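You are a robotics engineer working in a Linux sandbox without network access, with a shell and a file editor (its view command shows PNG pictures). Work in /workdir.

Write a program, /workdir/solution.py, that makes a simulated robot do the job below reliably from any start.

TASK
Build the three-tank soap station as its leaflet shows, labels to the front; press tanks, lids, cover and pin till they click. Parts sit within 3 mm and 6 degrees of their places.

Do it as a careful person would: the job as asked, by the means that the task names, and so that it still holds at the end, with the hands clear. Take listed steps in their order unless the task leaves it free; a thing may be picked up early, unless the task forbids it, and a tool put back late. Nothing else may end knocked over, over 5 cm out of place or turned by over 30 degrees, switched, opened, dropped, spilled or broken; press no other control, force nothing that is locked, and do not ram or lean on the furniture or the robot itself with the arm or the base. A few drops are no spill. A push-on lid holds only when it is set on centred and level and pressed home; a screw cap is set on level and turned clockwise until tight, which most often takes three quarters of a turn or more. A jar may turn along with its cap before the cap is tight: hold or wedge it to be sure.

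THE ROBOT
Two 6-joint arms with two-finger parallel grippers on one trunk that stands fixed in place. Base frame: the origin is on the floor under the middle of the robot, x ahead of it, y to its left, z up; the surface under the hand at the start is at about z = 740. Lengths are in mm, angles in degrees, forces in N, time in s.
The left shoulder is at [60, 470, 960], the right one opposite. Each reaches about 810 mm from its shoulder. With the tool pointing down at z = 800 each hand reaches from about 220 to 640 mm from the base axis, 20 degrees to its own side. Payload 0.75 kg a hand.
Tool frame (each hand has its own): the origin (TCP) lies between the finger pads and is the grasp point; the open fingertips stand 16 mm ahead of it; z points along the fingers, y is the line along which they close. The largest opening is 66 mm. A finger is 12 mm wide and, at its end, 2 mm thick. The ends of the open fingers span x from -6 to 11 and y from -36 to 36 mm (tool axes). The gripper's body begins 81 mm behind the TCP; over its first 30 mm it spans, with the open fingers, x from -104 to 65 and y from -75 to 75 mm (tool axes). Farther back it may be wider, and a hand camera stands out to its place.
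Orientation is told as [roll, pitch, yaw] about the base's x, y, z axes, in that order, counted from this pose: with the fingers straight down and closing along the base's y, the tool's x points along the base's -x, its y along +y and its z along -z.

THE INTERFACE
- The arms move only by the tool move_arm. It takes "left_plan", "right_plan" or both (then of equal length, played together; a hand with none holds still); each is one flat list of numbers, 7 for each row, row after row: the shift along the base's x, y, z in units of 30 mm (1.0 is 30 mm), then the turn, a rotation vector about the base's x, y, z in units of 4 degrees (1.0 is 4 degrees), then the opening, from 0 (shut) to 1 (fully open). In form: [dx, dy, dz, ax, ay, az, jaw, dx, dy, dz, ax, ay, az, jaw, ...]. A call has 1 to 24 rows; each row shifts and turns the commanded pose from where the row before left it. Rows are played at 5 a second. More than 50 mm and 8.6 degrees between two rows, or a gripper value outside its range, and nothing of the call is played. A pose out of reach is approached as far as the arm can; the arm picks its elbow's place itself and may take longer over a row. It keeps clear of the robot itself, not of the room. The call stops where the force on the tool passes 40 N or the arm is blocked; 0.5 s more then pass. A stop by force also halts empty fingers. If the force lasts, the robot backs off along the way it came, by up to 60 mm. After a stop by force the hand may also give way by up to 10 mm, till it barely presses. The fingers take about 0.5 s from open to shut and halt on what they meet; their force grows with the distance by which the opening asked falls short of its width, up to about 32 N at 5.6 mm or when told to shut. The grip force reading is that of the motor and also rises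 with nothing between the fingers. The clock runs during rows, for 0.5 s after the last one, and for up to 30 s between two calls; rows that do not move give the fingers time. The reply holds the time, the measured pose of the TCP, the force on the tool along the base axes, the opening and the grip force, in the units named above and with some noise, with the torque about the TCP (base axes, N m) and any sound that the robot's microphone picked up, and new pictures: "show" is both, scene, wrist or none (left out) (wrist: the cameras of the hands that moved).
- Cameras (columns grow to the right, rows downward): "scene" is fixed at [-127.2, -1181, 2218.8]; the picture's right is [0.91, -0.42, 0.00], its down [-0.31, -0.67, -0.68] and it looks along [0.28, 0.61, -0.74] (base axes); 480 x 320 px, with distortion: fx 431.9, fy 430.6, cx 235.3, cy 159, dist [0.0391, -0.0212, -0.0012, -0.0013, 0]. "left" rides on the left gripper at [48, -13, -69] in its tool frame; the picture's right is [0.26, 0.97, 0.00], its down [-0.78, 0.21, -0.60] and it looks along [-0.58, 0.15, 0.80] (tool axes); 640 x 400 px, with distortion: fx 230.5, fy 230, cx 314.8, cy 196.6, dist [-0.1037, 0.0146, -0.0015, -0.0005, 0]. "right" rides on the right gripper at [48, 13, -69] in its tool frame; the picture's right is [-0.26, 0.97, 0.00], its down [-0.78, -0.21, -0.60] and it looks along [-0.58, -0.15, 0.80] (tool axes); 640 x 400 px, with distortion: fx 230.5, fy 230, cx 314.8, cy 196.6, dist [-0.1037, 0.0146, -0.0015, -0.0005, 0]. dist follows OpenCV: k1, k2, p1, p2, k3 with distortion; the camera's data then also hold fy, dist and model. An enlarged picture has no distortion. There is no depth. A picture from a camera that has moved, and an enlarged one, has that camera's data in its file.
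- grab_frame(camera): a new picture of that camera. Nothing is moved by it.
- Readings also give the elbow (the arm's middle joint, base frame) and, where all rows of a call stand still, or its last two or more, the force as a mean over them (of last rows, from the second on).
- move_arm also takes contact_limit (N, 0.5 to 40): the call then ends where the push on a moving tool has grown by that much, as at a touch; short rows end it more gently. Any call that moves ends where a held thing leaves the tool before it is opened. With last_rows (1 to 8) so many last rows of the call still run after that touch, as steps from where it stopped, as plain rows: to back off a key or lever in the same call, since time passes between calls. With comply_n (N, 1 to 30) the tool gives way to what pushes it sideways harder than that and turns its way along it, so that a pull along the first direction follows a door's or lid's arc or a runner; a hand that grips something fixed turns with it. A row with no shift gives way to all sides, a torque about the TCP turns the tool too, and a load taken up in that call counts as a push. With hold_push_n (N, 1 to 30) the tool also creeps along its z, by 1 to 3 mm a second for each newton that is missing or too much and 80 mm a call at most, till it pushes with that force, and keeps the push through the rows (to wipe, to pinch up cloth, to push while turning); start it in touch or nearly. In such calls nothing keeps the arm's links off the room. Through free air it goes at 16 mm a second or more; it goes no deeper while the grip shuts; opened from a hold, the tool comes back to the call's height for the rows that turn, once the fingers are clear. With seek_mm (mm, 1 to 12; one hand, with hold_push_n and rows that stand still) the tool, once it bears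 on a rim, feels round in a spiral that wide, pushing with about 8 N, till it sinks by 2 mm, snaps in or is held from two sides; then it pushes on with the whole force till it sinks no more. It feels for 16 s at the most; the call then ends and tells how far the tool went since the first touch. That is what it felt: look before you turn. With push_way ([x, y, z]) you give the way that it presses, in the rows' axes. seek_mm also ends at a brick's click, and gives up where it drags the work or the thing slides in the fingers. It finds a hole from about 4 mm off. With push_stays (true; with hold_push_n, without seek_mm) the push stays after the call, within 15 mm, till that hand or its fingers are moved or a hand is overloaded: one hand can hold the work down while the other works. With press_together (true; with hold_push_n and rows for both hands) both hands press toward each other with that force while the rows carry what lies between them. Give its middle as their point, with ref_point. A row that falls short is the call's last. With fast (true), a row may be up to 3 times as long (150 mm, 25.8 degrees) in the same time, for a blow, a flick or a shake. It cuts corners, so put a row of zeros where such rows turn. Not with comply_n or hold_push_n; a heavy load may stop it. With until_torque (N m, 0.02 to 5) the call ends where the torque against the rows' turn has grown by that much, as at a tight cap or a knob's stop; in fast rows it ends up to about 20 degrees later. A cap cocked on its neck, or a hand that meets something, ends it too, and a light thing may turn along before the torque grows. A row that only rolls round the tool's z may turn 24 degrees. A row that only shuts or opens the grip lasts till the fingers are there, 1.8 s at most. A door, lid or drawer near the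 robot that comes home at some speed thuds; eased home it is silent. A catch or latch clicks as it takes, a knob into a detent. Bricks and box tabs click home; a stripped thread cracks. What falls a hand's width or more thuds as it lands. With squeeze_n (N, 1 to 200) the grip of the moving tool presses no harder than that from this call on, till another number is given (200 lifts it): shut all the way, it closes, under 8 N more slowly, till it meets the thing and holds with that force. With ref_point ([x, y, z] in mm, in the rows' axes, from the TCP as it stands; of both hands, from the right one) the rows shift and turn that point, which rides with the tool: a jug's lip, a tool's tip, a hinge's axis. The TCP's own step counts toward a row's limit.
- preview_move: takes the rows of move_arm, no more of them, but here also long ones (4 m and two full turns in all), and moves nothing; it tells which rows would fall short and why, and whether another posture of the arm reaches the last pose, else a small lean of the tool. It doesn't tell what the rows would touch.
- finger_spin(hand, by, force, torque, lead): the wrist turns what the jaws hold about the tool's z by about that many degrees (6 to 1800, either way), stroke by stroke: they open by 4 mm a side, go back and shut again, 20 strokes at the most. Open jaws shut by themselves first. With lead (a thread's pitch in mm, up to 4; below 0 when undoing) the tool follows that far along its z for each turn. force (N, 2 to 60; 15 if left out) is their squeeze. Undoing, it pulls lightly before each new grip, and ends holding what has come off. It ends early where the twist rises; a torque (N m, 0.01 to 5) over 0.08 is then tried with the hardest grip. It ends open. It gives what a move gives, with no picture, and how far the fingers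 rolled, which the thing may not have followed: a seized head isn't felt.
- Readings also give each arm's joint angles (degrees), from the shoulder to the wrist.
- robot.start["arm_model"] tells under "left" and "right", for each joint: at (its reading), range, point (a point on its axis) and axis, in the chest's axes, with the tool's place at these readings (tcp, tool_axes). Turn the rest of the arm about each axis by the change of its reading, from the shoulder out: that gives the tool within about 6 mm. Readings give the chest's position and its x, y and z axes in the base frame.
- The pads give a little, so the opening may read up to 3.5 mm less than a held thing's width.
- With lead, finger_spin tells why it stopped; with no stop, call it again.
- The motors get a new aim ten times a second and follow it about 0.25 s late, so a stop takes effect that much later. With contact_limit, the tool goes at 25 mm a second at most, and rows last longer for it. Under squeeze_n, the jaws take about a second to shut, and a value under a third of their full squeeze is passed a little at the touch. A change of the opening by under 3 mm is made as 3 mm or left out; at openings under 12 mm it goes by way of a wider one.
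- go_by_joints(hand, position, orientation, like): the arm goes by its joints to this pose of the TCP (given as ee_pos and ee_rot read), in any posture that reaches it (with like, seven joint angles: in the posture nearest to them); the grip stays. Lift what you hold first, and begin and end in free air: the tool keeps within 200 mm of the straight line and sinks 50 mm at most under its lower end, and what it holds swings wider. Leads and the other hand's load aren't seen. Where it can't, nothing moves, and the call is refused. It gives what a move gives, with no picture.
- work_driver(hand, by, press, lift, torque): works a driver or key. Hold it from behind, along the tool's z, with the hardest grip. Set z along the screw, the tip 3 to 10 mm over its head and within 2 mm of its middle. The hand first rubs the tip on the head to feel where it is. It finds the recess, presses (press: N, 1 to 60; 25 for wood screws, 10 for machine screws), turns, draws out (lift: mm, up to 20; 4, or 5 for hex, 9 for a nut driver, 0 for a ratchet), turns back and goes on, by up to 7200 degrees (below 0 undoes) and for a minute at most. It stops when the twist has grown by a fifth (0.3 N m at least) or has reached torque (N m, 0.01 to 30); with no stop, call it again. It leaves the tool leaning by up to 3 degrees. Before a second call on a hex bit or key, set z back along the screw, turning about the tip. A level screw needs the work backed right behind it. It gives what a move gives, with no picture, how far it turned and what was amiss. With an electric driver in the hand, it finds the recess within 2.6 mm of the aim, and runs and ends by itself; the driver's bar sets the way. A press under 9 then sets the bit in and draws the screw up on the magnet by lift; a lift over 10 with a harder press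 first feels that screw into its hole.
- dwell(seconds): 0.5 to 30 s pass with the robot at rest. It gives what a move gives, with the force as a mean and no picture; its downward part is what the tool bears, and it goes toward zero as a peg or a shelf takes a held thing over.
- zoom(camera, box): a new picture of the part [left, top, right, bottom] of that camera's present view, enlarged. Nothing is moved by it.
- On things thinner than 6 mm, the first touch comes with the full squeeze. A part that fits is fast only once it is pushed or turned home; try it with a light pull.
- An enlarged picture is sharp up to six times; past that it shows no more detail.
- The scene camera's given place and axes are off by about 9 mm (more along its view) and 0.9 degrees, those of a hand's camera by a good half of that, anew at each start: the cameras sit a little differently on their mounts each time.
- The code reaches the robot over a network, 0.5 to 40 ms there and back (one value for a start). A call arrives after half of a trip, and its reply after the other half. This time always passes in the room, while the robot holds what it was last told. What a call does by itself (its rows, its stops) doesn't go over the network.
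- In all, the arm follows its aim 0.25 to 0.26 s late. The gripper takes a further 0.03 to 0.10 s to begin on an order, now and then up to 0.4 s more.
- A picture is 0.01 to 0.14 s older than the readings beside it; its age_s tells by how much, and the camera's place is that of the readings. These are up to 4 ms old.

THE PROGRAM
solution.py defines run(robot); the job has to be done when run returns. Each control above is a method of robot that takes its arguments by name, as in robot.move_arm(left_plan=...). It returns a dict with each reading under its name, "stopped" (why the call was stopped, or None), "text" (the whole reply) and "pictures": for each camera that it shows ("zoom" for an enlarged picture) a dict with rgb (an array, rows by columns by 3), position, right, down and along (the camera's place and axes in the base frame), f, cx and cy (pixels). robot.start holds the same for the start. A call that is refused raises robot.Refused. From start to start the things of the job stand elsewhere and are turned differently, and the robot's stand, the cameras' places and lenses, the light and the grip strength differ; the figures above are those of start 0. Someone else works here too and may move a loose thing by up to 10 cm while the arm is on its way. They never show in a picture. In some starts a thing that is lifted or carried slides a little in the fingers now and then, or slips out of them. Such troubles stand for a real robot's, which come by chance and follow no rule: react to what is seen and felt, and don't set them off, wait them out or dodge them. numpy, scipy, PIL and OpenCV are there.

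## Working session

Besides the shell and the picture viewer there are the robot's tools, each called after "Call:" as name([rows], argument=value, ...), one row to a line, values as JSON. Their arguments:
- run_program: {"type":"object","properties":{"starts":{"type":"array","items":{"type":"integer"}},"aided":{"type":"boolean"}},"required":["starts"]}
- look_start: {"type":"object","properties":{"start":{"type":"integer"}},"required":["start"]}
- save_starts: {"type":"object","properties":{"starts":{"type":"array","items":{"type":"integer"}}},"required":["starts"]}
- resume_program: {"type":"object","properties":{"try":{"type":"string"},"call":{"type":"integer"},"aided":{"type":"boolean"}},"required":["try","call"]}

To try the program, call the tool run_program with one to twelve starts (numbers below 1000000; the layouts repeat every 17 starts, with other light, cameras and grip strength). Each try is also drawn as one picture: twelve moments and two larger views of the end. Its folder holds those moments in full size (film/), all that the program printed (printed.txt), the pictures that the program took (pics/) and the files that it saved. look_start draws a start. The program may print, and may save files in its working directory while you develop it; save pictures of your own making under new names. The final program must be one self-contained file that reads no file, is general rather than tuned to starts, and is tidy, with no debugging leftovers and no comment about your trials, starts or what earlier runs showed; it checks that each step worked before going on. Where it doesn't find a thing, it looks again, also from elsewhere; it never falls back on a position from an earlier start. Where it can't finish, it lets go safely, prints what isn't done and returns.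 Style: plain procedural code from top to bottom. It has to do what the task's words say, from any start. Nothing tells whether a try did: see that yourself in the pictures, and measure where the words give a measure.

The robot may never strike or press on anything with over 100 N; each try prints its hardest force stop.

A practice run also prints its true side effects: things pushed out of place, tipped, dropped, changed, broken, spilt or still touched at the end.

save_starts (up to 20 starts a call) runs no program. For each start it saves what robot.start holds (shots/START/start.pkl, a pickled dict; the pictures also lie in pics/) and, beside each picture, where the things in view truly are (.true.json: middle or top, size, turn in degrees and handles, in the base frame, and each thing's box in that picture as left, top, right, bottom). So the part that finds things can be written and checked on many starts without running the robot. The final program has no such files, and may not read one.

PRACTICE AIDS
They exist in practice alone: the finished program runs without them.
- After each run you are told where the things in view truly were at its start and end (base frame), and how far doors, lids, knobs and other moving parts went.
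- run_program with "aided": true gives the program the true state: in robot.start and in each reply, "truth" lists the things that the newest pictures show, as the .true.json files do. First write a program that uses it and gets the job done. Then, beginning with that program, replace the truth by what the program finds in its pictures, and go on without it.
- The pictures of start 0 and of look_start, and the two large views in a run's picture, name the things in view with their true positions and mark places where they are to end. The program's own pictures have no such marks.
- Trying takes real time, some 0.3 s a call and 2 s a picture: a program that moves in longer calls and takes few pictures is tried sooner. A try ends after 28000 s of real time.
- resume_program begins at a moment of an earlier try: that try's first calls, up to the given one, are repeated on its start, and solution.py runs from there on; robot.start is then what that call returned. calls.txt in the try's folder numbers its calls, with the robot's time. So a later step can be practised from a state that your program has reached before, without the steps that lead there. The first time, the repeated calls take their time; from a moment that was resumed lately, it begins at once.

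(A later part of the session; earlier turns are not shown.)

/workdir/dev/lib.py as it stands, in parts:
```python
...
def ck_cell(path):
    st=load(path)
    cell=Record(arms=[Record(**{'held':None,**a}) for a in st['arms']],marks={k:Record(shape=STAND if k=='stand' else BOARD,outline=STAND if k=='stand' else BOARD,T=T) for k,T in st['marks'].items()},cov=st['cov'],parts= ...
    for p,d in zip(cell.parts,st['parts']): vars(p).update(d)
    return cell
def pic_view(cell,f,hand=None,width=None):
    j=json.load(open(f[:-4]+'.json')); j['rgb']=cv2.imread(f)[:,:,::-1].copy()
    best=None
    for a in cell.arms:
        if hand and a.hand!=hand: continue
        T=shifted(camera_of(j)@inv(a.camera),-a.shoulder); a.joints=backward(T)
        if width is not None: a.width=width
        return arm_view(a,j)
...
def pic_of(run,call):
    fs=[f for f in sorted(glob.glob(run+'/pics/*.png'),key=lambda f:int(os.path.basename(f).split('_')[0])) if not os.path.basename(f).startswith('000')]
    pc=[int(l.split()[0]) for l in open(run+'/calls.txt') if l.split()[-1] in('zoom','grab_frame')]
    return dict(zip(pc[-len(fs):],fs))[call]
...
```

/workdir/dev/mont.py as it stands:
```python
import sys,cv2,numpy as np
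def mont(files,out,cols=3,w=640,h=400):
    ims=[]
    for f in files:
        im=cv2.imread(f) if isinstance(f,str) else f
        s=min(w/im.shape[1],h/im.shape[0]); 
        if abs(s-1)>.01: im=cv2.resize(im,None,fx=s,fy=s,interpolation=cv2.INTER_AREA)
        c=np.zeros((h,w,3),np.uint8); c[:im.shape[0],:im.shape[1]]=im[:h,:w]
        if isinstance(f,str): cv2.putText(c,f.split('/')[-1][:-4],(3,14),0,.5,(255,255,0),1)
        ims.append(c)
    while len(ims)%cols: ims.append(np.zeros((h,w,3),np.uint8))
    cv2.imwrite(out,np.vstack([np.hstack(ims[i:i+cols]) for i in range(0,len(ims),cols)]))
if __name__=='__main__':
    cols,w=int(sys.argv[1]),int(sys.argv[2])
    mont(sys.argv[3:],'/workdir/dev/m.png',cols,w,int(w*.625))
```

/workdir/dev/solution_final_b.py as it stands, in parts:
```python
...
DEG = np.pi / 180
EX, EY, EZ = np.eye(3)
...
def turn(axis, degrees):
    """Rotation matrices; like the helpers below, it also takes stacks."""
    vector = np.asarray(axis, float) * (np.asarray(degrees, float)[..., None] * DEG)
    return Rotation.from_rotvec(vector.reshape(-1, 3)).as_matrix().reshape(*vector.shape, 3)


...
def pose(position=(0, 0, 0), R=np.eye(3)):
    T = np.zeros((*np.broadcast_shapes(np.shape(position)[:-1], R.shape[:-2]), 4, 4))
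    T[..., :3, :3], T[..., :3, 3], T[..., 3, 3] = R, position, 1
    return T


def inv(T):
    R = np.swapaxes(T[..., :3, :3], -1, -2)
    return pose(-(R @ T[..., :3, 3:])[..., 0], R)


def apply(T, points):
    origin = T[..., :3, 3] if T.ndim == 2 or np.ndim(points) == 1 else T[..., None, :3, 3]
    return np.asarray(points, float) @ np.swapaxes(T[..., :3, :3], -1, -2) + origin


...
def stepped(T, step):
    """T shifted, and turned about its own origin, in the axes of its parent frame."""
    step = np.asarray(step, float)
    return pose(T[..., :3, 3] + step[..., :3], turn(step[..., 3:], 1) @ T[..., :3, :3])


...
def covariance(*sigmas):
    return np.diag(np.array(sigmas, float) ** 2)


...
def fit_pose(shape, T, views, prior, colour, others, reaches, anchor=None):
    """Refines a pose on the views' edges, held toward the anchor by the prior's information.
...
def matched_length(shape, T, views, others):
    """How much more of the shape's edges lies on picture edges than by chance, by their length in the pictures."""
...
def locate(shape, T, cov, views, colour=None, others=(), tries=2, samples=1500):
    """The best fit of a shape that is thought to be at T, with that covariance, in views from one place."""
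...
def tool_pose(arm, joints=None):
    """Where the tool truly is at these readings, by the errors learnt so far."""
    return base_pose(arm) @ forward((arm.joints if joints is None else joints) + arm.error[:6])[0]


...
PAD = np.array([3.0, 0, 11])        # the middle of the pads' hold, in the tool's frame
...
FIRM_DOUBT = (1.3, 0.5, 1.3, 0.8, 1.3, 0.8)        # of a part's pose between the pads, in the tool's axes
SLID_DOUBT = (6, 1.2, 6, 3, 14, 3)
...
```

```bash
cd /workdir; cat src/40_motion.py src/50_route.py; cat dev/lib.py; cat dev/t_77.py; cat dev/t_work.py
```

```text
# ----------------------------------------------------------------------------
# Moving an arm. The joints lag their aim by sag and friction, which are learnt
# on the way; the aim is kept by counting the rows
# ----------------------------------------------------------------------------

FULL_WIDTH = 66.0
TOUCH = 16.0                                                  # N; less may be the joints' friction
FRICTION = np.array([0.22, 0.85, 0.55, 0.3, 0.3, 0.3])        # degrees
STIFFNESS = np.array([3.5, 3.1, 6.5, 0.9, 2.0, 0.3])          # N m per degree


class Trouble(Exception):
    """A step did not go as planned."""


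def setbacks(cell):
    """What may end a step early: trouble, a refused call, or a fit that has no solution."""
    return Trouble, cell.robot.Refused, ValueError


def make_arm(start, hand):
    shoulder = np.array(start["arm_model"][hand]["point"][1]) + [0, 0, round(start["chest position"][2])]
    joints = read_joints(start, hand, shoulder)
    side, picture = 1 if hand == "left" else -1, start["pictures"][hand]
    return Record(hand=hand, side=side, shoulder=shoulder, joints=joints, aim=forward(joints)[0],
                  parked=np.array([12.0 * side, -25, 105, 0, 85, 0]),
                  lag=np.outer(FRICTION, (0, 1, 0)), lean=np.zeros(6),
                  lag_cov=np.array([np.diag([0.3, 0.1 * f, 1.0]) for f in FRICTION]),
                  lens=picture, camera=inv(read_pose(start, hand)) @ camera_of(picture),
                  cast=np.median(chroma(picture["rgb"]), axis=(0, 1)), error=np.zeros(18),
                  opening=FULL_WIDTH, width=FULL_WIDTH, way_back=[],
                  held=None, grip_width=0.0, gripped=None, in_hand=None)


def take_readings(cell, reply):
    cell.heard, cell.reply = cell.heard + reply["text"], reply
    cell.clicks += reply["text"].count("snap") - reply["text"].count("pop")
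    if "heard" in reply["text"] or reply["stopped"]: note("HEARD", [l for l in reply["text"].split("\n") if not l.startswith(("left", "right", "chest", "time_s"))], reply["stopped"])
    for arm in cell.arms:
        arm.joints = read_joints(reply, arm.hand, arm.shoulder)
        arm.width = reply[arm.hand + "_width"]


def force_on(cell, arm):
    return np.linalg.norm(cell.reply[arm.hand + "_contact_force"])


def base_pose(arm):
    return stepped(pose(arm.shoulder), arm.error[6:12])


def tool_pose(arm, joints=None):
    """Where the tool truly is at these readings, by the errors learnt so far."""
    return base_pose(arm) @ forward((arm.joints if joints is None else joints) + arm.error[:6])[0]


def held_pose(arm):
    return tool_pose(arm) @ arm.in_hand


def joints_for(arm, T):
    return backward(inv(base_pose(arm)) @ T) - arm.error[:6]


def lag_terms(arm, joints):
    """What each joint's lag is made of: a constant, friction against its last move, and the lever of the weight."""
    T, places, axes = forward(joints)
    return np.c_[np.ones(6), arm.lean, np.cross(axes, apply(T, -100 * EZ) - places)[:, 2] / 400]


def learn_lag(arm, swing):
    """One Kalman step for each joint that was last driven one way."""
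    seen, terms = backward(arm.aim) - arm.joints, lag_terms(arm, arm.joints)
    note("   lag", arm.hand, *np.round(np.r_[swing, arm.joints, seen, arm.lean], 2))
    arm.lag_cov += np.diag([0.003 + 0.001 * swing, 0.0001 + 0.00005 * swing, 0.0001 * swing])
    for j in np.flatnonzero(arm.lean):
        h, P = terms[j], arm.lag_cov[j]
        gain = P @ h / (h @ P @ h + 0.1 ** 2)
        arm.lag[j] += gain * np.clip(seen[j] - h @ arm.lag[j], -1.5, 1.5)
        arm.lag_cov[j] = P - np.outer(gain, h @ P)
    arm.lag[:, 1] = np.clip(arm.lag[:, 1], 0.3 * FRICTION, 2.5 * FRICTION)


def aim_by_joints(cell, arm, joints):
    """Sends the arm to a posture by its joints, which also tells for sure what its aim is."""
    aim = forward(np.clip(joints, AIM_LOW, AIM_HIGH))[0]
    angles = Rotation.from_matrix(aim[:3, :3] @ np.diag([-1.0, 1, -1])).as_euler("xyz", degrees=True)
    with contextlib.suppress(cell.robot.Refused):
        take_readings(cell, cell.robot.go_by_joints(
            hand=arm.hand, position=(aim[:3, 3] + arm.shoulder).tolist(), orientation=angles.tolist(),
            like=np.insert(joints * MIRROR[arm.hand], 2, 0).tolist()))
        arm.aim = aim


def aim_anew(cell, arm):
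    """Aims the arm at where it stands, after a move that was cut short."""
    arm.aim, arm.lean = forward(arm.joints)[0], np.zeros(6)
    aim_by_joints(cell, arm, arm.joints + np.sum(arm.lag * lag_terms(arm, arm.joints), 1))


def send_aims(cell, arm, aims):
    """Plays tool poses as rows. Returns why the robot stopped, if it did."""
    poses = [arm.aim]
    for aim in aims:
        step = step_between(poses[-1], aim)
        count = int(max(np.linalg.norm(step[:3]) / 48, np.linalg.norm(step[3:]) / 8.3)) + 1
        poses += list(stepped(poses[-1], np.outer(np.arange(1, count + 1) / count, step)))
    poses = np.array(poses)
    steps = step_between(poses[:-1], poses[1:]) / [30, 30, 30, 4, 4, 4]
    rows = np.c_[steps, np.full(len(steps), arm.opening / FULL_WIDTH)]
    for first in range(0, len(rows), 24):
        reply = cell.robot.move_arm(**{arm.hand + "_plan": rows[first:first + 24].ravel().tolist()})
        take_readings(cell, reply)
        if reply["stopped"]:
            aim_anew(cell, arm)
            return reply["stopped"]
        arm.aim = poses[min(first + 24, len(rows))]
    return None


def drive(cell, arm, path, torque=None):
    """Moves through joint angles, one a row: through free air, or else with a torque on top to press with."""
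    start, reached, aims = arm.joints, arm.joints, []
    beyond = 0 if torque is None else torque / STIFFNESS
    for joints in path:
        arm.lean = np.sign(joints - reached) * (np.abs(joints - reached) > 0.04)
        reached = np.where(arm.lean, joints, reached)
        aims.append(joints + np.sum(arm.lag * lag_terms(arm, joints), 1) + beyond)
    if stopped := send_aims(cell, arm, forward(np.clip(aims, AIM_LOW, AIM_HIGH))[0]):
        raise Trouble(f"the {arm.hand} arm stopped: {stopped}")
    if torque is None:
        note("   drive", len(path), step_between(forward(path[-1])[0], forward(arm.joints)[0])[:3], cell.reply[arm.hand + "_contact_force"], (10 * (path[-1] - start)).round().astype(int), (100 * (arm.joints - path[-1])).round().astype(int), (100 * arm.lag[:, 1]).round().astype(int))
        if force_on(cell, arm) > 28 or np.abs(arm.joints - path[-1]).max() > 4:
            aim_anew(cell, arm)
            raise Trouble(f"the {arm.hand} arm is held up")
        if force_on(cell, arm) < TOUCH:
            learn_lag(arm, np.abs(arm.joints - start).max())


def relax(cell, arm):
    """Takes the push off the tool, leaving it where it is."""
    drive(cell, arm, [arm.joints], np.zeros(6))


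def joint_path(start, end):
    """Rows from one posture to another, slowing toward the end."""
    poses = forward(np.linspace(start, end, 9))[0]
    distance, angle = gap(poses[:-1], poses[1:])
    count = int(max(distance.max() / 36, angle.max() / 7) * 8) + 1
    shares = np.r_[np.arange(1, count), count - 0.4, count - 0.1, count] / count
    return start + np.outer(shares, end - start)


def line_path(arm, end, step):
    """Rows that take the tool straight to a pose, so many mm at a time."""
    start = tool_pose(arm)
    distance, angle = gap(start, end)
    count = int(max(distance / step, angle * 4 / step)) + 1
    return joints_for(arm, stepped(start, np.outer(np.arange(1, count + 1) / count, step_between(start, end))))


def torque_for(arm, force):
    return jacobian(arm.joints)[:3].T @ force / (1000 * DEG)


def move_tool(cell, arm, end, step=8.0):
    path = line_path(arm, end, step)
    if joint_room(path).min() < -5 or np.abs(np.diff(np.vstack([arm.joints, path]), axis=0)).max() > 25:
        raise Trouble(f"the {arm.hand} arm cannot go straight there")
    drive(cell, arm, path)


def settle(cell, arm, T, within, tries=4):
    """Corrects the tool's pose till it is off by less than so many mm and degrees, or touches something."""
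    for _ in range(tries):
        if max(gap(tool_pose(arm), T)) < within or force_on(cell, arm) > TOUCH:
            break
        move_tool(cell, arm, T, 4.0)


def set_jaw(cell, arm, opening):
    arm.opening = opening
    if stopped := send_aims(cell, arm, [arm.aim, arm.aim]):
        raise Trouble(f"the {arm.hand} hand stopped: {stopped}")


# ----------------------------------------------------------------------------
# Keeping clear of things: the hand's outline, routes and places to look from
# ----------------------------------------------------------------------------

TABLE_Z, BOARD_Z = 740.0, 750.0
TABLE_FRONT = -229.0        # in the board's frame
ROOM = make_shape([box(0, 1500, -1200, 1200, 600, TABLE_Z), box(-400, 205, -700, 700, 600, 836),
                   box(-60, 165, 370, 570, 600, 1010), box(-60, 165, -570, -370, 600, 1010),
                   box(-400, -80, -200, 200, 600, 1800)], 500)
LEAFLET = make_shape([solid([(x, y, z) for x, z in ((0, -10), (100, 290), (400, 290), (400, -10))
                             for y in (30, 560)])], 500)
CLOTH = make_shape([box(0, 250, -650, -350, -10, 35)], 500)
SWEEP = np.array([9, 9, 7, 4, 4, 2])        # about how far (mm) a degree of each joint moves the hand
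HAND_BODY = surface_points([box(-38, 38, -76, 76, -100, -81), box(-36, 26, -24, 24, -138, -100),
                            box(-106, -58, -24, 24, -128, -90), box(-58, -36, -20, 20, -135, -112),
                            lathe(0, 0, (36, -138), (38, -225))], 12)
FINGER_POINTS = np.vstack([(p := surface_points(FINGERS[1].solids, spacing))[(low < p[:, 2]) & (p[:, 2] <= high)]
                           for spacing, low, high in ((1.5, 13, 17), (2.5, -8, 13), (7, -90, -8))])


@functools.lru_cache(maxsize=64)
def hand_points(side, opening):
    """The hand's outline in the tool's frame, and the slack that each point needs."""
    finger = FINGER_POINTS + [0, opening / 2, 0]
    points = np.vstack([finger, finger * [1, -1, 1], HAND_BODY, [[48, -13 * side, -69]]])
    slack = np.r_[np.tile(0.04 * np.maximum(-finger[:, 2], 0), 2), np.full(len(HAND_BODY), 4), 19]
    return points, slack


def arm_clearance(arm, joints, obstacles, opening, load=None, enough=15.0):
    """How far the hand, the forearm and the points of a load stay from the obstacles in each posture."""
    T, places, _ = forward(joints + arm.error[:6])
    points, slack = hand_points(arm.side, opening)
    if load is not None:
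        points, slack = np.vstack([points, load]), np.r_[slack, np.zeros(len(load))]
    forearm = places[:, 2, None] + np.linspace(0.3, 1, 8)[:, None] * (places[:, 3] - places[:, 2])[:, None]
    world = np.concatenate([apply(base_pose(arm) @ T, points), apply(base_pose(arm), forearm)], 1)
    return clearance(world, np.r_[slack, np.full(8, 42)], obstacles, enough)


def things_in_sight(cell, *but):
    """Shapes and poses of all that is known to stand about, other than what is named or held."""
    things = [*cell.marks.values(), *cell.parts]
    left_out = [id(thing) for thing in (*but, *(arm.held for arm in cell.arms))]
    return [(thing.shape, thing.T) for thing in things if thing.T is not None and id(thing) not in left_out]


def obstacles_of(cell, *but):
    """All that the arms keep clear of. Leaflet and cloth begin behind the board, and behind any part there."""
    board, obstacles = cell.marks["board"].T, [(ROOM, np.eye(4))]
    corners = np.vstack([(0, 0, 0)] + [apply(inv(board) @ part.T, part.shape.corners[::3])
                                       for part in cell.parts if part.T is not None])
    for shape in (LEAFLET, CLOTH):
        before = corners[(corners[:, 1] > shape.low[1]) & (corners[:, 1] < shape.high[1]), 0]
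        obstacles.append((shape, board @ pose((before.max(initial=145) + 20) * EX)))
    return obstacles + things_in_sight(cell, *but)


def load_points(arm):
    return None if arm.held is None else apply(arm.in_hand, arm.held.kind.points)


def raised(joints, degrees):
    return np.clip(joints + [0, -degrees, 0.4 * degrees, 0, 0, 0], JOINT_LOW, JOINT_HIGH)


def find_route(cell, arm, goal):
    """Postures to pass on a free way to the goal: straight, over the top, or by random detours."""
    obstacles, load, start = obstacles_of(cell), load_points(arm), arm.joints
    width = round(arm.width)
    ends = arm_clearance(arm, np.array([start, goal]), obstacles, width, load, 25.0)

    def free(a, b, near_a, near_b, widening):
        length = np.abs(b - a) @ SWEEP
        count = int(length / 14) + 3
        path, extra = np.linspace(a, b, count), np.linspace(-1.5, widening * length - 1.5, count)
        need = np.minimum(20, np.minimum(near_a + extra, near_b + extra[::-1]))
        return all(np.all(arm_clearance(arm, path[k::4], obstacles, width, load, 25.0) >= need[k::4])
                   for k in range(min(4, count)))

    def tucked(joints):
        return np.r_[joints[0], arm.parked[1:3], joints[3:]]

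    rng, routes = np.random.default_rng(2), [[]]
    for degrees in (8, 16, 28):
        routes += [[raised(goal, degrees)], [raised(start, degrees)], [raised(start, degrees), raised(goal, degrees)]]
    routes += [[raised(start, d), tucked(start), tucked(goal), raised(goal, d)] for d in (20, 8, 0)]
    for _ in range(60):
        first, last = (np.clip(raised(q, 12) + rng.normal(size=6) * 10, JOINT_LOW, JOINT_HIGH) for q in (start, goal))
        routes.append([first, tucked(first), tucked(last), last])
    for widening, route in itertools.product((0.06, 0.02, 0), routes):
        stops, room = [start, *route, goal], [ends[0], *[25] * len(route), ends[1]]
        if all(free(stops[k], stops[k + 1], room[k], room[k + 1], widening) for k in range(len(stops) - 1)):
            return stops
    raise Trouble(f"no free way for the {arm.hand} arm")


def travel(cell, arm, goal, opening=None):
    """Takes an arm to a posture through free air, with the other arm parked. It halts short of the goal to
    learn its lag there. Empty jaws widen only at the goal."""
    other = cell.arms[arm is cell.arms[0]]
    if goal is not arm.parked and np.abs(other.joints - other.parked).max() > 10:
        travel(cell, other, other.parked)
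    if opening is not None and opening < arm.opening:
        set_jaw(cell, arm, opening)
    stops, arm.way_back = find_route(cell, arm, goal), []
    last_leg = np.abs(goal - stops[-2]) @ SWEEP
    halt = goal + (stops[-2] - goal) * min(100 / max(last_leg, 1), 1)
    if goal is not arm.parked and np.abs(halt - arm.joints) @ SWEEP > 100:
        stops[-1:] = [halt] * int(last_leg > 100)
        drive(cell, arm, np.vstack([joint_path(a, b) for a, b in zip(stops, stops[1:])]))
        stops = [halt, goal]
    drive(cell, arm, np.vstack([joint_path(a, b) for a, b in zip(stops, stops[1:])]))
    if opening is not None and opening > arm.opening:
        set_jaw(cell, arm, opening)


def sphere_directions(count):
    z, angle = 1 - (2 * np.arange(count) + 1) / count, np.arange(count) * np.pi * (3 - 5 ** 0.5)
    return np.c_[np.sqrt(1 - z * z) * np.cos(angle), np.sqrt(1 - z * z) * np.sin(angle), z]


def frames_along(z):
    """Rotations whose third axes are these directions."""
    x = unit(np.cross([0.01, 1, 0.02], z))
    return np.stack([x, np.cross(z, x), z], -1)


def look_from(cell, arm, target, toward, distance, but, twist=None):
    """Takes the camera to where it sees the target, as nearly from that side as may be. Tells whether it could."""
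    sides = sphere_directions(300)
    sides = sides[(sides @ unit(np.array(toward, float)) > 0.6) & (sides[:, 2] > 0.1)]
    blockers = [thing for thing in things_in_sight(cell, *but) if thing[0] is not BOARD]
    for shape, T in blockers:
        sides = sides[~ray_hits(shape, apply(inv(T), target), apply(inv(T), target + distance * sides))]
    sides = np.repeat(sides, 12, axis=0)
    R = frames_along(-sides) @ turn(EZ, 30.0 * np.arange(len(sides))) @ turn(EX, -22)
    joints = joints_for(arm, pose(target + distance * sides, R) @ inv(stepped(arm.camera, arm.error[12:])))
    cost = 150 * np.arccos(np.clip(sides @ unit(np.array(toward, float)), -1, 1))
    cost += 0.12 * np.abs(joints - arm.joints)[:, 3:].sum(1) if twist is None else np.abs(joints[:, 5] - twist) / 3
    order = [i for i in np.argsort(cost) if joint_room(joints[i]) > 3 and joints[i, 2] > 34]
    for first in range(0, len(order), 20):
        batch = joints[order[first:first + 20]]
        free = arm_clearance(arm, batch, obstacles_of(cell), FULL_WIDTH, load_points(arm), 25.0) > 22
        if free.any():
            travel(cell, arm, batch[free][0], FULL_WIDTH if arm.held is None else None)
            return True
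    return False


def blockers_for(cell, arm, *but):
    """What may hide a thing from this hand's camera."""
    things = things_in_sight(cell, *but)
    if arm.held is None or any(arm.held is thing for thing in but):
        return things
    return [(arm.held.shape, held_pose(arm))] + things


def sight_marks(cell, arm, views):
    return [sight_mark(cell, name, views, blockers_for(cell, arm, mark)) for name, mark in cell.marks.items()]
import glob,pickle,sys,os,json,time
for _f in sorted(glob.glob('/workdir/src/*.py')): exec(compile(open(_f).read(),_f,'exec'),globals())
sys.path.insert(0,'/workdir/dev')
from mont import mont
np.set_printoptions(precision=2,suppress=True,linewidth=170)
def load(f): return pickle.load(open(f,'rb'))
def draw(view,items,scale=1,others=(),gamma=1):
    im=cv2.resize(view.rgb[:,:,::-1],None,fx=scale,fy=scale,interpolation=cv2.INTER_CUBIC).copy()
    if gamma!=1: im=(255*(im/255.)**gamma).astype(np.uint8)
    for shape,T in items:
        e=visible_edges(shape,T,view,others)
        for p,o in zip(e.pixels,e.outer):
            cv2.circle(im,tuple(np.round(((p+.5)*scale-.5)*16).astype(int)),16,(255,0,255) if o else (255,255,0),-1,cv2.LINE_AA,4)
    return im
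def fit_model(fn,P,free,obs,spacing=2,reaches=(12,8,5,4,3),colour=None,prior=None,verbose=True):
    """obs: list of dict(T=pose, views=[...], others=[], prior=6x6, colour); refines P[free] and the poses."""
    P=dict(P); P0=dict(P)
    for o in obs: o.setdefault('T0',o['T'])
    for reach in reaches:
        shape=make_shape(fn(Record(**P)),spacing)
        D=[]
        for k in free:
            Q=dict(P); Q[k]+=.01
            c=(np.vstack([p.points for p in fn(Record(**Q))])-shape.corners)/.01
            s=shape.source; D.append(c[s[:,0].astype(int)]*(1-s[:,2:])+c[s[:,1].astype(int)]*s[:,2:])
        D=np.array(D).reshape(len(free),len(shape.points),3); dp=np.zeros(len(free)); n=len(free)
        sets=[]
        for i,o in enumerate(obs):
            for v in o['views']:
                off=getattr(v,'off',np.eye(4))
                e=visible_edges(shape,o['T']@off,v,o.get('others',()))
                if len(e.index)>3:
                    e.offsets,e.merits=edge_candidates(e,reach+1,o.get('colour',colour)); sets.append((i,e,off))
        for sigma in np.array([.6,.45,.3,.25,.25])*reach:
            N=n+6*len(obs); H=np.zeros((N,N)); g=np.zeros(N); tot=np.zeros((len(obs),2))
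            for i,e,off in sets:
                T=obs[i]['T']; w=apply(T@off,e.points+np.einsum('k,kni->ni',dp,D[:,e.index]))
                miss,wt=match_edges(e,w,sigma); Jp=pixel_slopes(e,w,T[:3,3])
                J=np.c_[np.einsum('kni,ni->nk',D[:,e.index],Jp[:,:3]@(T@off)[:3,:3]),Jp]; ix=np.r_[np.arange(n),n+6*i+np.arange(6)]
                H[np.ix_(ix,ix)]+=J.T@(J*wt[:,None]); g[ix]+=J.T@(wt*miss); tot[i]+=wt.sum(),len(wt)
            for i,o in enumerate(obs):
                pr=o.get('prior',information(10,10,10,5,5,5)); ix=n+6*i+np.arange(6)
                H[np.ix_(ix,ix)]+=pr; g[ix]+=pr@step_between(o['T'],o['T0'])
            H[np.arange(n),np.arange(n)]+=.5; g[:n]+=.5*(np.array([P0[k]-P[k] for k in free])-dp)
            x=np.linalg.solve(H,g); dp+=x[:n]
            for i,o in enumerate(obs): o['T']=stepped(o['T'],x[n+6*i:][:6])
        for k,d in zip(free,dp): P[k]+=d
    sd=np.sqrt(np.diag(np.linalg.inv(H)))
    if verbose: print(', '.join('%s=%.2f%s'%(k,P[k],'?' if s>.3 else '') for k,s in zip(free,sd))); print('scores',tot[:,0]/np.maximum(tot[:,1],1))
    return P,make_shape(fn(Record(**P)),spacing)
def note(*a): print(*a)
def note_truth(*a): pass
def unpack(run):
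    arms,marks,S,truths,data=load(run+'/data.pkl'); A={a.hand:a for a in arms}; out=[]
    for name,t,vs in data:
        out.append((name,t,[Record(rgb=cv2.imdecode(v.jpg,1),K=v.K,size=v.size,arm=A[v.hand],joints=v.joints,cast=getattr(A[v.hand],'cast',{'left':(.05,-.1),'right':(.01,-.13)}[v.hand]),T=camera_pose(A[v.hand],v.joints),cache={}) for v in vs]))
    return marks,S,truths,out
def truths_of(s):
    th={}
    for c in ['scene','left','right']:
        for t in json.load(open(f'/workdir/shots/{s}/pics/000_{c}.true.json'))['things']: th[(t['name'],tuple(t['centre']))]=t
    return list(th.values())
def truth_pose(kind,t):
    r=min(kind.rests,key=lambda r:abs(tilt_of(r)-t['tilt'])) if t['tilt']>45 else np.eye(4)
    R=turn(EZ,t['yaw']+90)@r[:3,:3]
    T=pose(np.array(t['centre'])-R@kind.shape.centre,R); low=apply(T,kind.shape.corners)[:,2].min()
    return shifted(T,[0,0,(t['foot_top_z'][0] if t['tilt']<45 or kind is PLATE else 750 if t['centre'][2]>752 else 740)-low])
def fake_cell(s):
    st=load(f'/workdir/shots/{s}/start.pkl'); th=truths_of(s); S=pose(np.array([t for t in th if t['name']=='tank stand'][0]['centre'])-[0,0,100])
    cell=Record(arms=[make_arm(st,h) for h in('left','right')],marks=dict(stand=Record(shape=STAND,T=S),board=Record(shape=BOARD,T=S)),parts=make_parts())
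    for a in cell.arms: a.joints=a.parked
    for p in cell.parts:
        c=[t for t in th if t['name']==('pump unit' if p.kind is PUMP else p.name)]
        if c: th.remove(c[0]); p.T=truth_pose(p.kind,c[0])
    return cell
def unpack_views(A,vs):
    return [Record(rgb=cv2.imdecode(v.jpg,1),K=v.K,size=v.size,arm=A[v.hand],joints=v.joints,cast=A[v.hand].cast,fingers=finger_blockers(inv(stepped(A[v.hand].camera,A[v.hand].error[12:])),v.width),T=camera_pose(A[v.hand],v.joints),cache={}) for v in vs]
def survey_cell(run):
    arms,marks,cov,vs=load(run+'/data.pkl')
    cell=Record(arms=arms,marks={k:Record(shape=STAND if k=='stand' else BOARD,outline=STAND if k=='stand' else BOARD,T=T) for k,T in marks.items()},cov=cov,parts=make_parts())
    return cell,unpack_views({a.hand:a for a in arms},vs)
def ck_cell(path):
    st=load(path)
    cell=Record(arms=[Record(**{'held':None,**a}) for a in st['arms']],marks={k:Record(shape=STAND if k=='stand' else BOARD,outline=STAND if k=='stand' else BOARD,T=T) for k,T in st['marks'].items()},cov=st['cov'],parts=make_parts(),heard='',clicks=st.get('clicks',sum(p['clicked'] for p in st['parts'])))
    for p,d in zip(cell.parts,st['parts']): vars(p).update(d)
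    return cell
def pic_view(cell,f,hand=None,width=None):
    j=json.load(open(f[:-4]+'.json')); j['rgb']=cv2.imread(f)[:,:,::-1].copy()
    best=None
    for a in cell.arms:
        if hand and a.hand!=hand: continue
        T=shifted(camera_of(j)@inv(a.camera),-a.shoulder); a.joints=backward(T)
        if width is not None: a.width=width
        return arm_view(a,j)
def ck_views(ck):
    """the pictures taken from the posture in which a checkpoint was made"""
    cell=ck_cell(ck); out=[]
    for a in cell.arms:
        q=a.joints.copy(); C=pose(a.shoulder)@forward(q)[0]@a.camera
        for f in sorted(glob.glob(os.path.dirname(ck)+'/pics/*.json')):
            j=json.load(open(f))
            if 'position' in j and np.linalg.norm(np.array(j['position'])-C[:3,3])<1.0 and np.abs(a.joints-a.parked).max()>10: out.append(pic_view(cell,f[:-5]+'.png',a.hand))
    return cell,out
def pic_of(run,call):
    fs=[f for f in sorted(glob.glob(run+'/pics/*.png'),key=lambda f:int(os.path.basename(f).split('_')[0])) if not os.path.basename(f).startswith('000')]
    pc=[int(l.split()[0]) for l in open(run+'/calls.txt') if l.split()[-1] in('zoom','grab_frame')]
    return dict(zip(pc[-len(fs):],fs))[call]
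def show(run,calls,cols=3,w=640,h=400,gamma=.7):
    ims=[]
    for c in calls:
        im=(255*(cv2.imread(pic_of(run,c))/255.)**gamma).astype(np.uint8); cv2.putText(im,str(c),(5,25),0,.8,(0,0,255),2); ims.append(im)
    mont(ims,'/workdir/dev/m.png',cols,w,h)
exec(open('/workdir/dev/lib.py').read())
st=load('/workdir/shots/77/start.pkl'); P='/workdir/runs/044_start77/pics/'
cell=fake_cell(77); cell.cov=covariance(*ARM_DOUBT,*ARM_DOUBT,*[0]*6)
for a in cell.arms: a.joints=read_joints(st,a.hand,a.shoulder); print(sight_fingers(cell,arm_view(a,st['pictures'][a.hand])),a.error[12:])
arm=cell.arms[1]; pump=cell.parts[3]
def V(n,w): return pic_view(cell,glob.glob(P+'%03d_*.png'%n)[0],'right',w)
v=V(352,15); tool=tool_pose(arm,v.joints)
best=None
for g,w in zip(PUMP.grips.T,PUMP.grips.width):
    if w!=16: continue
    T=tool@inv(g)

    f=locate(pump.shape,T,covariance(2,2,2,3,3,3),[v])
    if best is None or f.worth>best.worth: best=f
gripped=inv(tool)@best.T; print(gripped,tilt_of(best.T))
ims=[draw(v,[(pump.shape,best.T)],gamma=.7)]
for ns in ((356,357),(370,371),(374,375)):
    vs=[V(n,15) for n in ns]; tool=tool_pose(arm,vs[0].joints); T=tool@gripped
    spread=np.kron(np.eye(2),tool[:3,:3]); spread[:3,3:]=np.cross(tool[:3,:3].T,T[:3,3]-apply(tool,PAD)).T*DEG
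    for d in (FIRM_DOUBT,SLID_DOUBT):
        f=locate(pump.shape,T,spread@covariance(*d)@spread.T,vs,None,(),3); print(ns,d,round(f.score,2),f.count,round(f.worth,1),step_between(gripped,inv(tool)@f.T))
    ims.append(draw(vs[1],[(pump.shape,f.T)],gamma=.7))
    fs=[]
    for a in range(-75,76,25):
        piv=pose(PAD); G=piv@pose(R=turn(EY,a))@inv(piv)@gripped; T=tool@G
        spread=np.kron(np.eye(2),tool[:3,:3]); spread[:3,3:]=np.cross(tool[:3,:3].T,T[:3,3]-apply(tool,PAD)).T*DEG
        f=locate(pump.shape,T,spread@covariance(*SLID_DOUBT)@spread.T,vs,None,(),3); fs.append(f)
        print('   ',a,round(f.score,2),f.count,round(f.worth,1),round(matched_length(pump.shape,f.matched,vs,()),1),step_between(gripped,inv(tool)@f.T),apply(inv(tool)@f.T,(0,0,45))-apply(gripped,(0,0,45)))
    ims.append(draw(vs[1],[(pump.shape,max(fs,key=lambda f:f.worth).T)],gamma=.7))
mont(ims,'/workdir/dev/m.png',3,640,400)
import traceback,time
_run,_wake=run,wake
def run(robot):
    global wake,find_kit
    robot=Counted(robot); box=[]
    if RESUME:
        wake=lambda r:box.append(restore(r,RESUME)) or box[0]; find_kit=lambda cell:None
    else: wake=lambda r:box.append(_wake(r)) or box[0]
    try: _run(robot)
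    except Exception as e:
        print('END',e); note(traceback.format_exc())
    checkpoint(box[0],'end'); print('calls',CALLS[0],'cpu',round(time.process_time()),'t',box[0].reply['time_s'])
```

```bash
cd /workdir; cat src/55_kinds.py; sed -n 1,140p src/70_plan.py; ls runs | tail -30; ls /tmp/w1.pkl /tmp/w2.pkl
```

```text
# ----------------------------------------------------------------------------
# What is known of each kind of part: how it lies, is held and goes in
# ----------------------------------------------------------------------------

PAD = np.array([3.0, 0, 11])        # the middle of the pads' hold, in the tool's frame


def make_grips(shape, holds):
    """Tool poses in the part's frame: each hold (point, closing line, width, cost) from all round."""
    frames, widths, costs = [], [], []
    for point, line, width, cost in holds:
        for y in (np.array(line, float), -np.array(line, float)):
            z = turn(y, np.arange(0, 360, 10 if width > 3 else 5)) @ (np.cross(EY, y) if y[2] else -EZ)
            R = np.stack([np.cross(y, z), np.broadcast_to(y, z.shape), z], -1)
            T = pose(point - R @ PAD, R)
            free = clearance(apply(T, hand_points(0, width + 2)[0]), 0.0, [(shape, np.eye(4))]) > 0.3
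            frames += list(T[free])
            widths += [width] * free.sum()
            costs += [cost] * free.sum()
    return Record(T=np.array(frames), width=np.array(widths, float), cost=np.array(costs, float))


def rest_pose(shape, down):
    """The part lying on the plane z = 0, that side down and its middle over the origin."""
    R = Rotation.align_vectors([-EZ], [unit(np.array(down, float))])[0].as_matrix()
    return pose(-(R @ shape.centre) * [1, 1, 0] - EZ * (shape.corners @ R[2]).min(), R)


def make_kind(name, parts, area, symmetry, downs, steady, holds, seat, depth, press=None):
    """Area: the least and most that it covers of the table. Symmetry: in how many turns about z it is alike.
    Downs: the sides it may lie on. Steady: those of them to put it down on, each with its risk of toppling.
    Seat: its place in the stand. Depth: how far above that it first meets it.
    Press: for a part that clicks, the points where a fingertip can press it."""
    shape = make_shape(parts, 1.5, 0.8)
    rests = np.array([rest_pose(shape, down) for down in downs])
    return Record(name=name, solids=parts, shape=shape, sketch=make_shape(parts, 4, 0.8),
                  points=surface_points(shape.solids, 5), rests=rests, steady=steady,
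                  turns=pose(R=turn(EZ, np.arange(symmetry) * 360 / symmetry)), grips=make_grips(shape, holds),
                  area=area, seat=np.array(seat, float), depth=depth, press=press)


PAN = make_kind("drip pan", pan_parts(), (5000, 60000), 1, [-EZ, (0.06, 0, 1)], {0: 0},
                [((-51, 0, 9), EY, 29, 0), ((34.7, 0, 10), EX, 2.5, 25), ((-34.7, 35, 10), EX, 2.5, 25),
                 ((-34.7, -35, 10), EX, 2.5, 25)], (-4, 0, 10), 0)
PUMP = make_kind("pump", pump_parts(), (100, 5000), 24, [-EZ, (1, 0, -0.227), EZ], {1: 0},
                 [((0, 0, 45), EY, 16, 0), ((0, 0, 22), EY, 20, 5)], (5, 0, 46), 32)
PLATE = make_kind("push plate", plate_parts(), (250, 5000), 1, [-EZ, -EX, (1, 0, -0.78), EY, -EY, EZ, EX],
                  {6: 0, 1: 0, 0: 100},
                  [((-3, 0, 30), EY, 44, 0), ((-5, 0, 22), EY, 44, 2), ((-5, 0, 12), EY, 44, 15),
                   ((-8, 0, 29), EY, 44, 3), ((-4, 0, 33), EY, 44, 3), ((0, 0, 35), EY, 44, 6),
                   ((7, 0, 32), EY, 44, 12), ((0, 0, 32), EX, 19.5, 20),
                   ((-5, 15, 20), EX, 9.3, 25), ((-5, -15, 20), EX, 9.3, 25),
                   ((-5, 0, 18), EZ, 36, 15), ((-5, 12, 18), EZ, 36, 20), ((-5, -12, 18), EZ, 36, 20)],
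                  (-32.2, 0, 50), 15.1)
TANK = make_kind("tank", tank_parts(), (1300, 15000), 1, [-EZ, -EX, EX, EY, -EY, EZ], dict.fromkeys(range(5), 0),
                 [((0, 0, 86), EX, 46, 0), ((0, 0, 65), EX, 46, 3), ((0, 0, 86), EY, 52, 2),
                  ((0, 0, 55), EY, 52, 4), ((0, 0, 20), EX, 46, 12), ((0, 0, 20), EY, 52, 12),
                  ((14, 0, 92), EY, 52, 20), ((14, 0, 7), EY, 52, 25), ((0, -14, 86), EX, 46, 8),
                  ((0, 14, 86), EX, 46, 8), ((-14, 0, 86), EY, 52, 10), ((0, -16, 92), EX, 46, 30),
                  ((0, 16, 92), EX, 46, 30), ((-21.85, 0, 89), EX, 2.3, 25), ((21.85, 0, 89), EX, 2.3, 25)]
                 + [((-21.85, y, 92.5), EX, 2.3, 35) for y in (-10, 0, 10)]
                 + [((4, y, 92), EY, 2.3, 35) for y in (-24.85, 24.85)],
                 (5, 0, 81.8), 16.2, [])
LID = make_kind("lid", lid_parts(), (700, 7000), 2, [-EZ, EZ, (1, 0, -0.38), (0, 1, -0.38), EX, EY],
                {0: 0, 1: 0, 4: 200, 5: 200},
                [((0, 0, 14), EX, 46, 0), ((0, 0, 14), EY, 52, 2), ((0, -14, 14), EX, 46, 8), ((0, 14, 14), EX, 46, 8),
                 ((-12, 0, 14), EY, 52, 10), ((12, 0, 14), EY, 52, 10)], (5, 0, 174), 6, [(0, 0, 17)])
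COVER = make_kind("top cover", cover_parts(), (4000, 50000), 2, [(0.54, 0, -1), -EZ, (0.9, 0, 1), EX], {0: 0, 3: 200},
                  [((0, y, 18), EX, 50, abs(y) / 3) for y in (0, -25, 25)]
                  + [((0, 0, 30), line, 20, 8) for line in turn(EZ, np.arange(0, 180, 22.5)) @ EX],
                  (5, 0, 188), 12, [(0, y, 22) for y in (-22, 22, -90, 90)])
PIN = make_kind("lock pin", pin_parts(), (100, 3000), 2, [(1, 0, 0.186), (1, 0, -0.32), EZ, EY], {0: 0},
                [((x, 0, 21), EY, 26, 4 * abs(x)) for x in (-4, -2.5, -1, 1, 2.5, 4)]
                + [((x, 0, 18), EY, 26, 8 + 4 * abs(x)) for x in (-3, -1.5, 1.5, 3)]
                + [((x, 0, 18), turn(EY, slope) @ EZ, 35.5, 25) for x in (-1, -2.5) for slope in (-10.5, 9)]
                + [((0, 0, 28), EX, 6, 3)],
                (5, 0, 213), 11, [(0, 0, 36)])
BAYS = (("orange", "lotion", 0), ("green", "soap", 60), ("blue", "gel", -60))


def make_part(name, kind, colour, y=0):
    """The tint is the colour to follow it by from near, where a tank's glossy walls look grey.
    Fumbles and misfits are the grips that have failed to lift it and to seat it."""
    return Record(name=name, kind=kind, shape=kind.shape, colour=colour, tint=None if kind is TANK else colour,
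                  seat=pose(kind.seat + y * EY), T=None, last=None, sure=False, ambiguous=False, fitted=False,
                  clicked=False, done=False, fumbles=[], misfits=[], misses=[], failures=0, blocked=0)


def make_parts():
    """All parts, in the leaflet's order."""
    parts = [make_part(PAN.name, PAN, None)]
    parts += [make_part(f"{soap} pump", PUMP, None, y) for _, soap, y in BAYS]
    parts += [make_part(f"{colour} push plate", PLATE, colour, y) for colour, _, y in BAYS]
    parts += [make_part(f"{soap} tank", TANK, colour.replace("orange", "amber"), y) for colour, soap, y in BAYS]
    parts += [make_part(f"{soap} lid", LID, colour, y) for colour, soap, y in BAYS]
    return parts + [make_part(COVER.name, COVER, None), make_part(PIN.name, PIN, "red")]


# ----------------------------------------------------------------------------
# Choosing hand and grip. Where no one grip suits both the part as it lies and
# its seat, the part is put down on a free spot of the board and taken anew
# ----------------------------------------------------------------------------

BACK_OFF = pose((0, 0, -38))
GAZE = np.array([-0.49, 0, 0.87])        # from the camera to the pads, in the tool's frame
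RELAY_COST = 150.0
NARROW_COST = 60.0
GRAZE_COST = 200.0
FAIR_CROWDING = 8.0


def jaw_for(width, play=10):
    return min(max(width + play, 13.0), FULL_WIDTH)


def seat_of(cell, part):
    return cell.marks["stand"].T @ part.seat


def way_to_seat(kind):
    """Shifts from the seat, in the stand's axes, that a part passes on its way in."""
    if kind is PAN:
        return np.array([(-85, 0, 28), (-45, 0, 22), (-28, 0, 3), (0, 0, 1.0)])
    return np.array([(-35 if kind is PIN else -58, 0, kind.depth + 16), (0, 0, kind.depth + 8), (0, 0, 0.0)])


def way_to_rest(kind):
    return np.array([(0, 0, {PUMP.name: 42, PAN.name: 40}.get(kind.name, 28)), (0, 0, 0.0)])


def way_from(cell, part):
    """Shifts that a part passes as it is taken up, the last first: a pan in the stand is drawn out."""
    if part.kind is PAN and gap(part.T, seat_of(cell, part))[0] < 45:
        return (way_to_seat(PAN) - EZ) @ part.T[:3, :3].T
    return way_to_rest(part.kind)


def passes(tools, way):
    """The tool's poses on the way of a part, and backed off from its end."""
    return np.stack([shifted(tools, shift) for shift in way] + [tools @ BACK_OFF])


def posture_cost(arm, tools, way):
    """How awkward the postures are for these tool poses; infinite where they are out of reach."""
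    cost = np.full(tools.shape[:-2], np.inf)
    wrist = tools[..., :3, 3] - HAND * tools[..., :3, 2]
    near = (np.linalg.norm(wrist - arm.shoulder, axis=-1) < 612) & (wrist[..., 2] > TABLE_Z + 45)
    joints = joints_for(arm, passes(tools[near], way))
    room, swing = joint_room(joints).min(0), np.ptp(joints, axis=0).max(-1)
    stretch = np.sum(np.maximum([50, 34] - joints[..., [2, 4]].min(0), 0) ** 2, -1)
    awkward = 60 / (np.maximum(room, 0) + 1) + 0.3 * stretch + 0.2 * swing
    cost[near] = np.where((room > 1.5) & (swing < 45), awkward, np.inf)
    return cost


def crowding(cell, arm, part, tool, width, way):
    """The cost of the hand's nearness to other things on that way, and the jaw to use.
    It is infinite at a touch, save that the fingers may graze table or board at a high cost."""
    poses = passes(tool, way)
    poses = np.concatenate([poses, stepped(poses[:-1], step_between(poses[:-1], poses[1:]) / 2)])
    joints, obstacles, shut = joints_for(arm, poses), obstacles_of(cell, part), np.inf
    for play, extra in ((10, 0), (5, NARROW_COST)):
        jaw = jaw_for(width, play)
        free = arm_clearance(arm, joints, obstacles, jaw).min()
        if free > -5 and shut == np.inf:
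            shut = arm_clearance(arm, joints, obstacles, max(width - 1, 0)).min()
        free = min(free, shut)
        if free >= 0.8:
            return extra + 50 / (free + 0.5), jaw
        if free < -5:
            break
    loose = [thing for thing in obstacles if thing[0] is not ROOM and thing[0] is not BOARD]
    grazes = free > -2.3 and all(arm_clearance(arm, joints, loose, w).min() > 0.8 for w in (jaw, max(width - 1, 0)))
    return GRAZE_COST + 100 * (0.8 - free) if grazes else np.inf, jaw


def room_map(cell, part):
    """For the board in cells of 3 mm, how far the nearest other thing is."""
    free, back = np.ones((320, 140), np.uint8), inv(cell.marks["board"].T)
    for shape, T in [(HOLDERS, cell.marks["board"].T)] + things_in_sight(cell, part, cell.marks["board"]):
        for piece in shape.solids:
            cells = apply(back @ T, piece.points)[:, :2] / 3 + [75, 160]
            cv2.fillConvexPoly(free, cv2.convexHull(np.round(cells).astype(np.int32)), 0)
    return 3 * cv2.distanceTransform(free, cv2.DIST_L2, 5)


def relay_poses(cell, part, each=7, taboo=()):
    """Roomy places on the board to put a part down, in each of its steady poses and turned every way,
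    and the risk that it topples there."""
    room, board, poses = room_map(cell, part), cell.marks["board"].T, []
    grid = np.array([(x, y, 0) for x in range(-168, 120, 9) for y in range(-390, 391, 9)], float)
    for middle, radius in taboo:
        grid = grid[np.linalg.norm((apply(board, grid) - middle)[:, :2], axis=1) > radius]
    remote = 0.08 * np.abs(apply(board, grid)[:, 1]) + 0.15 * np.maximum(grid[:, 0] + 60, 0)
    for rest, risk in part.kind.steady.items():
        for T in pose(R=turn(EZ, np.arange(0, 360, 20))) @ part.kind.rests[rest]:
            points = apply(T, part.kind.points)[:, :2]
            cells = np.unique(np.round(points / 9) * 3, axis=0) + grid[:, None, :2] / 3 + [75, 160]
            free = room[np.clip(cells[..., 1], 0, 319).astype(int), np.clip(cells[..., 0], 0, 139).astype(int)].min(1)
            borne = np.all((grid[:, :2] + 0.6 * points.min(0) - 12 > BOARD.low[:2])
                           & (grid[:, :2] + 0.6 * points.max(0) + 12 < BOARD.high[:2]), 1)
            worth = np.where(borne & (free > 8), np.minimum(free, 45) - remote, -np.inf)
            for _ in range(each):
                if np.isfinite(worth.max(initial=-np.inf)):
                    spot = grid[worth.argmax()]
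                    poses.append((board @ shifted(T, spot), risk))
                    worth[np.linalg.norm(grid - spot, axis=1) < 45] = -np.inf
    return poses


def cheapest_chain(costs):
    """Stops and holds from the first stop to the second, by what each hold costs at each stop."""
    reach, came, best, chain = np.full(len(costs), np.inf), [], np.inf, None
    reach[0] = 0
    for _ in range(4):
        taken = reach[:, None] + costs
        total = taken.min(0) + costs
        came.append((taken.argmin(0), total.argmin(1)))
        reach = total.min(1) + RELAY_COST
        if reach[1] < best:
            best, chain, stop = reach[1], [], 1
            for source, hold in came[::-1]:
                chain.insert(0, (source[hold[stop]], stop, hold[stop]))
                stop = chain[0][0]
        reach[:2] = np.inf
    return chain


def cheapest_way_out(costs):
    """One hold from the first stop to any stop past the second."""
    total = costs[0] + costs[2:]
    if np.isfinite(total).any():
        stop, hold = np.unravel_index(total.argmin(), total.shape)
        return [(0, stop + 2, hold)]
    return None

038_start53
038_start54
038_start55
038_start56
038_start57
038_start58
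039_start59
039_start60
039_start61
039_start62
039_start63
040_start38
041_start36
042_start64
042_start65
042_start66
042_start67
042_start68
042_start71
043_start69
043_start70
043_start72
043_start73
043_start74
043_start75
044_start76
044_start77
044_start78
044_start79
044_start80
/tmp/w1.pkl
/tmp/w2.pkl
```

```bash
cd /workdir; for r in runs/03[4-9]* runs/04[01]*; do [ -f $r/log.txt ] && echo -n "$r($(ls $r/ck_*.pkl 2>/dev/null | wc -l)) "; done; echo
cat > dev/t_swing2.py <<'EOF'
exec(open('/workdir/dev/lib.py').read())
import re
def note(*a): pass
def grip_doubt(tool,T,doubt):
    spread=np.kron(np.eye(2),tool[:3,:3]); spread[:3,3:]=np.cross(tool[:3,:3].T,T[:3,3]-apply(tool,PAD)).T*DEG
    return spread@covariance(*doubt)@spread.T
rng=np.random.default_rng(0); out=[]
for run in sys.argv[2:]:
    L=open(run+'/log.txt').read().splitlines(); cks=sorted(glob.glob(run+'/ck_*.pkl'))
    kinds={int(l.split()[0]):l.split()[-1] for l in open(run+'/calls.txt')}
    for a,b in zip(cks,cks[1:]):
        lo,hi=int(a[-8:-4]),int(b[-8:-4]); S=[l for l in L if l.split()[0].isdigit() and lo<int(l.split()[0])<=hi]
        k=[i for i,l in enumerate(S) if ' take ' in l]
        if not k: continue
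        S=S[k[-1]:]; loads=[l for l in S if ' load ' in l]
        if not loads or any('SLID' in l for l in loads): continue
        cell=ck_cell(b); hand=[l for l in S if ' lag ' in l][0].split()[2]; arm=cell.arms[hand=='right']
        name=re.match(r'\d+ load (.*?) [\d.]+ \d+ \[',loads[0])[1]; part=[p for p in cell.parts if p.name==name][0]
        part.T=None; width=float([l for l in S if ' width ' in l][0].split()[2]); g=arm.gripped; good=arm.in_hand
        for l in loads:
            c=int(l.split()[0])
            try: views=[pic_view(cell,pic_of(run,x),hand,width) for x in ([c-1,c] if kinds[c-1]=='grab_frame' and kinds[c]=='zoom' else [c])]
            except KeyError: continue
            tool=tool_pose(arm,views[0].joints); others=[]
            for sim in (0,1):
                if sim and rng.random()<0.5: continue
                T=tool@g; s=np.zeros(6)
                if sim:
                    s=np.r_[rng.normal(size=3)*[3.5,0,3.5],0,rng.choice([-1,1])*rng.uniform(8,55),0]; P=pose(PAD); T=tool@stepped(P,s)@inv(P)@g
                prior=np.linalg.inv(grip_doubt(tool,T,FIRM_DOUBT))
                def rec(f):
                    err=min(max(np.linalg.norm(apply(f.T@t,part.shape.corners)-apply(tool@good,part.shape.corners),axis=1)) for t in part.kind.turns)
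                    l=fit_pose(part.shape,f.matched,views,prior,None,others,(4,))
                    return dict(score=f.score,count=f.count,worth=f.worth,L=matched_length(part.shape,l.matched,views,others),err=err,T=f.T,matched=f.matched,cov=f.cov)
                base=[rec(locate(part.shape,T,grip_doubt(tool,T,d),views,part.tint,others,3)) for d in (FIRM_DOUBT,SLID_DOUBT)]
                piv=tool@pose(PAD); sw=[]
                for ang in (-60,-50,-40,-30,-20,20,30,40,50,60):
                    G=piv@pose(R=turn(EY,ang))@inv(piv)@T
                    sw.append(rec(locate(part.shape,G,grip_doubt(tool,G,(5,0.8,5,1.5,5,1.5)),views,part.tint,others,3)))
                out.append(dict(run=run[-11:],c=c,name=name,kind=part.kind.name,sim=sim,s=s,base=base,sw=sw,T=T,d0=grip_doubt(tool,T,FIRM_DOUBT),nv=len(views)))
    pickle.dump(out,open(sys.argv[1],'wb'))
EOF
export OMP_NUM_THREADS=1 OPENBLAS_NUM_THREADS=1
(timeout 560 python3 dev/t_swing2.py /tmp/x1.pkl runs/039_start59 runs/039_start60 runs/039_start61 runs/038_start53 runs/038_start54 runs/038_start55 > /tmp/x1.log 2>&1 &
timeout 560 python3 dev/t_swing2.py /tmp/x2.pkl runs/039_start62 runs/039_start63 runs/038_start56 runs/038_start57 runs/038_start58 > /tmp/x2.log 2>&1 ; wait); tail -3 /tmp/x1.log /tmp/x2.log; ls -la /tmp/x?.pkl
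```

```text
runs/034_start38(22) runs/034_start39(21) runs/034_start40(22) runs/034_start41(21) runs/034_start42(21) runs/034_start43(21) runs/034_start44(20) runs/034_start45(22) runs/037_start47(22) runs/037_start50(20) runs/038_start53(20) runs/038_start54(24) runs/038_start55(22) runs/038_start56(20) runs/038_start57(23) runs/038_start58(20) runs/040_start38(0) runs/041_start36(7) tail: option used in invalid context -- 3
ls: cannot access '/tmp/x?.pkl': No such file or directory
```

```bash
cd /workdir; cat /tmp/x1.log /tmp/x2.log | tail -n 8
export OMP_NUM_THREADS=1 OPENBLAS_NUM_THREADS=1
(timeout 570 python3 dev/t_swing2.py /tmp/x1.pkl runs/038_start53 runs/038_start54 runs/038_start55 runs/037_start47 runs/034_start40 > /tmp/x1.log 2>&1 &
timeout 570 python3 dev/t_swing2.py /tmp/x2.pkl runs/038_start56 runs/038_start57 runs/038_start58 runs/037_start50 runs/034_start41 > /tmp/x2.log 2>&1 ; wait); cat /tmp/x1.log /tmp/x2.log | tail -n 8; ls -la /tmp/x?.pkl
```

```text
    L=open(run+'/log.txt').read().splitlines(); cks=sorted(glob.glob(run+'/ck_*.pkl'))
      ~~~~^^^^^^^^^^^^^^^^
FileNotFoundError: [Errno 2] No such file or directory: 'runs/039_start59/log.txt'
Traceback (most recent call last):
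  File "/workdir/dev/t_swing2.py", line 9, in <module>
    L=open(run+'/log.txt').read().splitlines(); cks=sorted(glob.glob(run+'/ck_*.pkl'))
      ~~~~^^^^^^^^^^^^^^^^
FileNotFoundError: [Errno 2] No such file or directory: 'runs/039_start62/log.txt'
-rw-r--r-- 1 agent agent 2641189 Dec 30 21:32 /tmp/x1.pkl
-rw-r--r-- 1 agent agent 2545774 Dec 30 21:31 /tmp/x2.pkl
```

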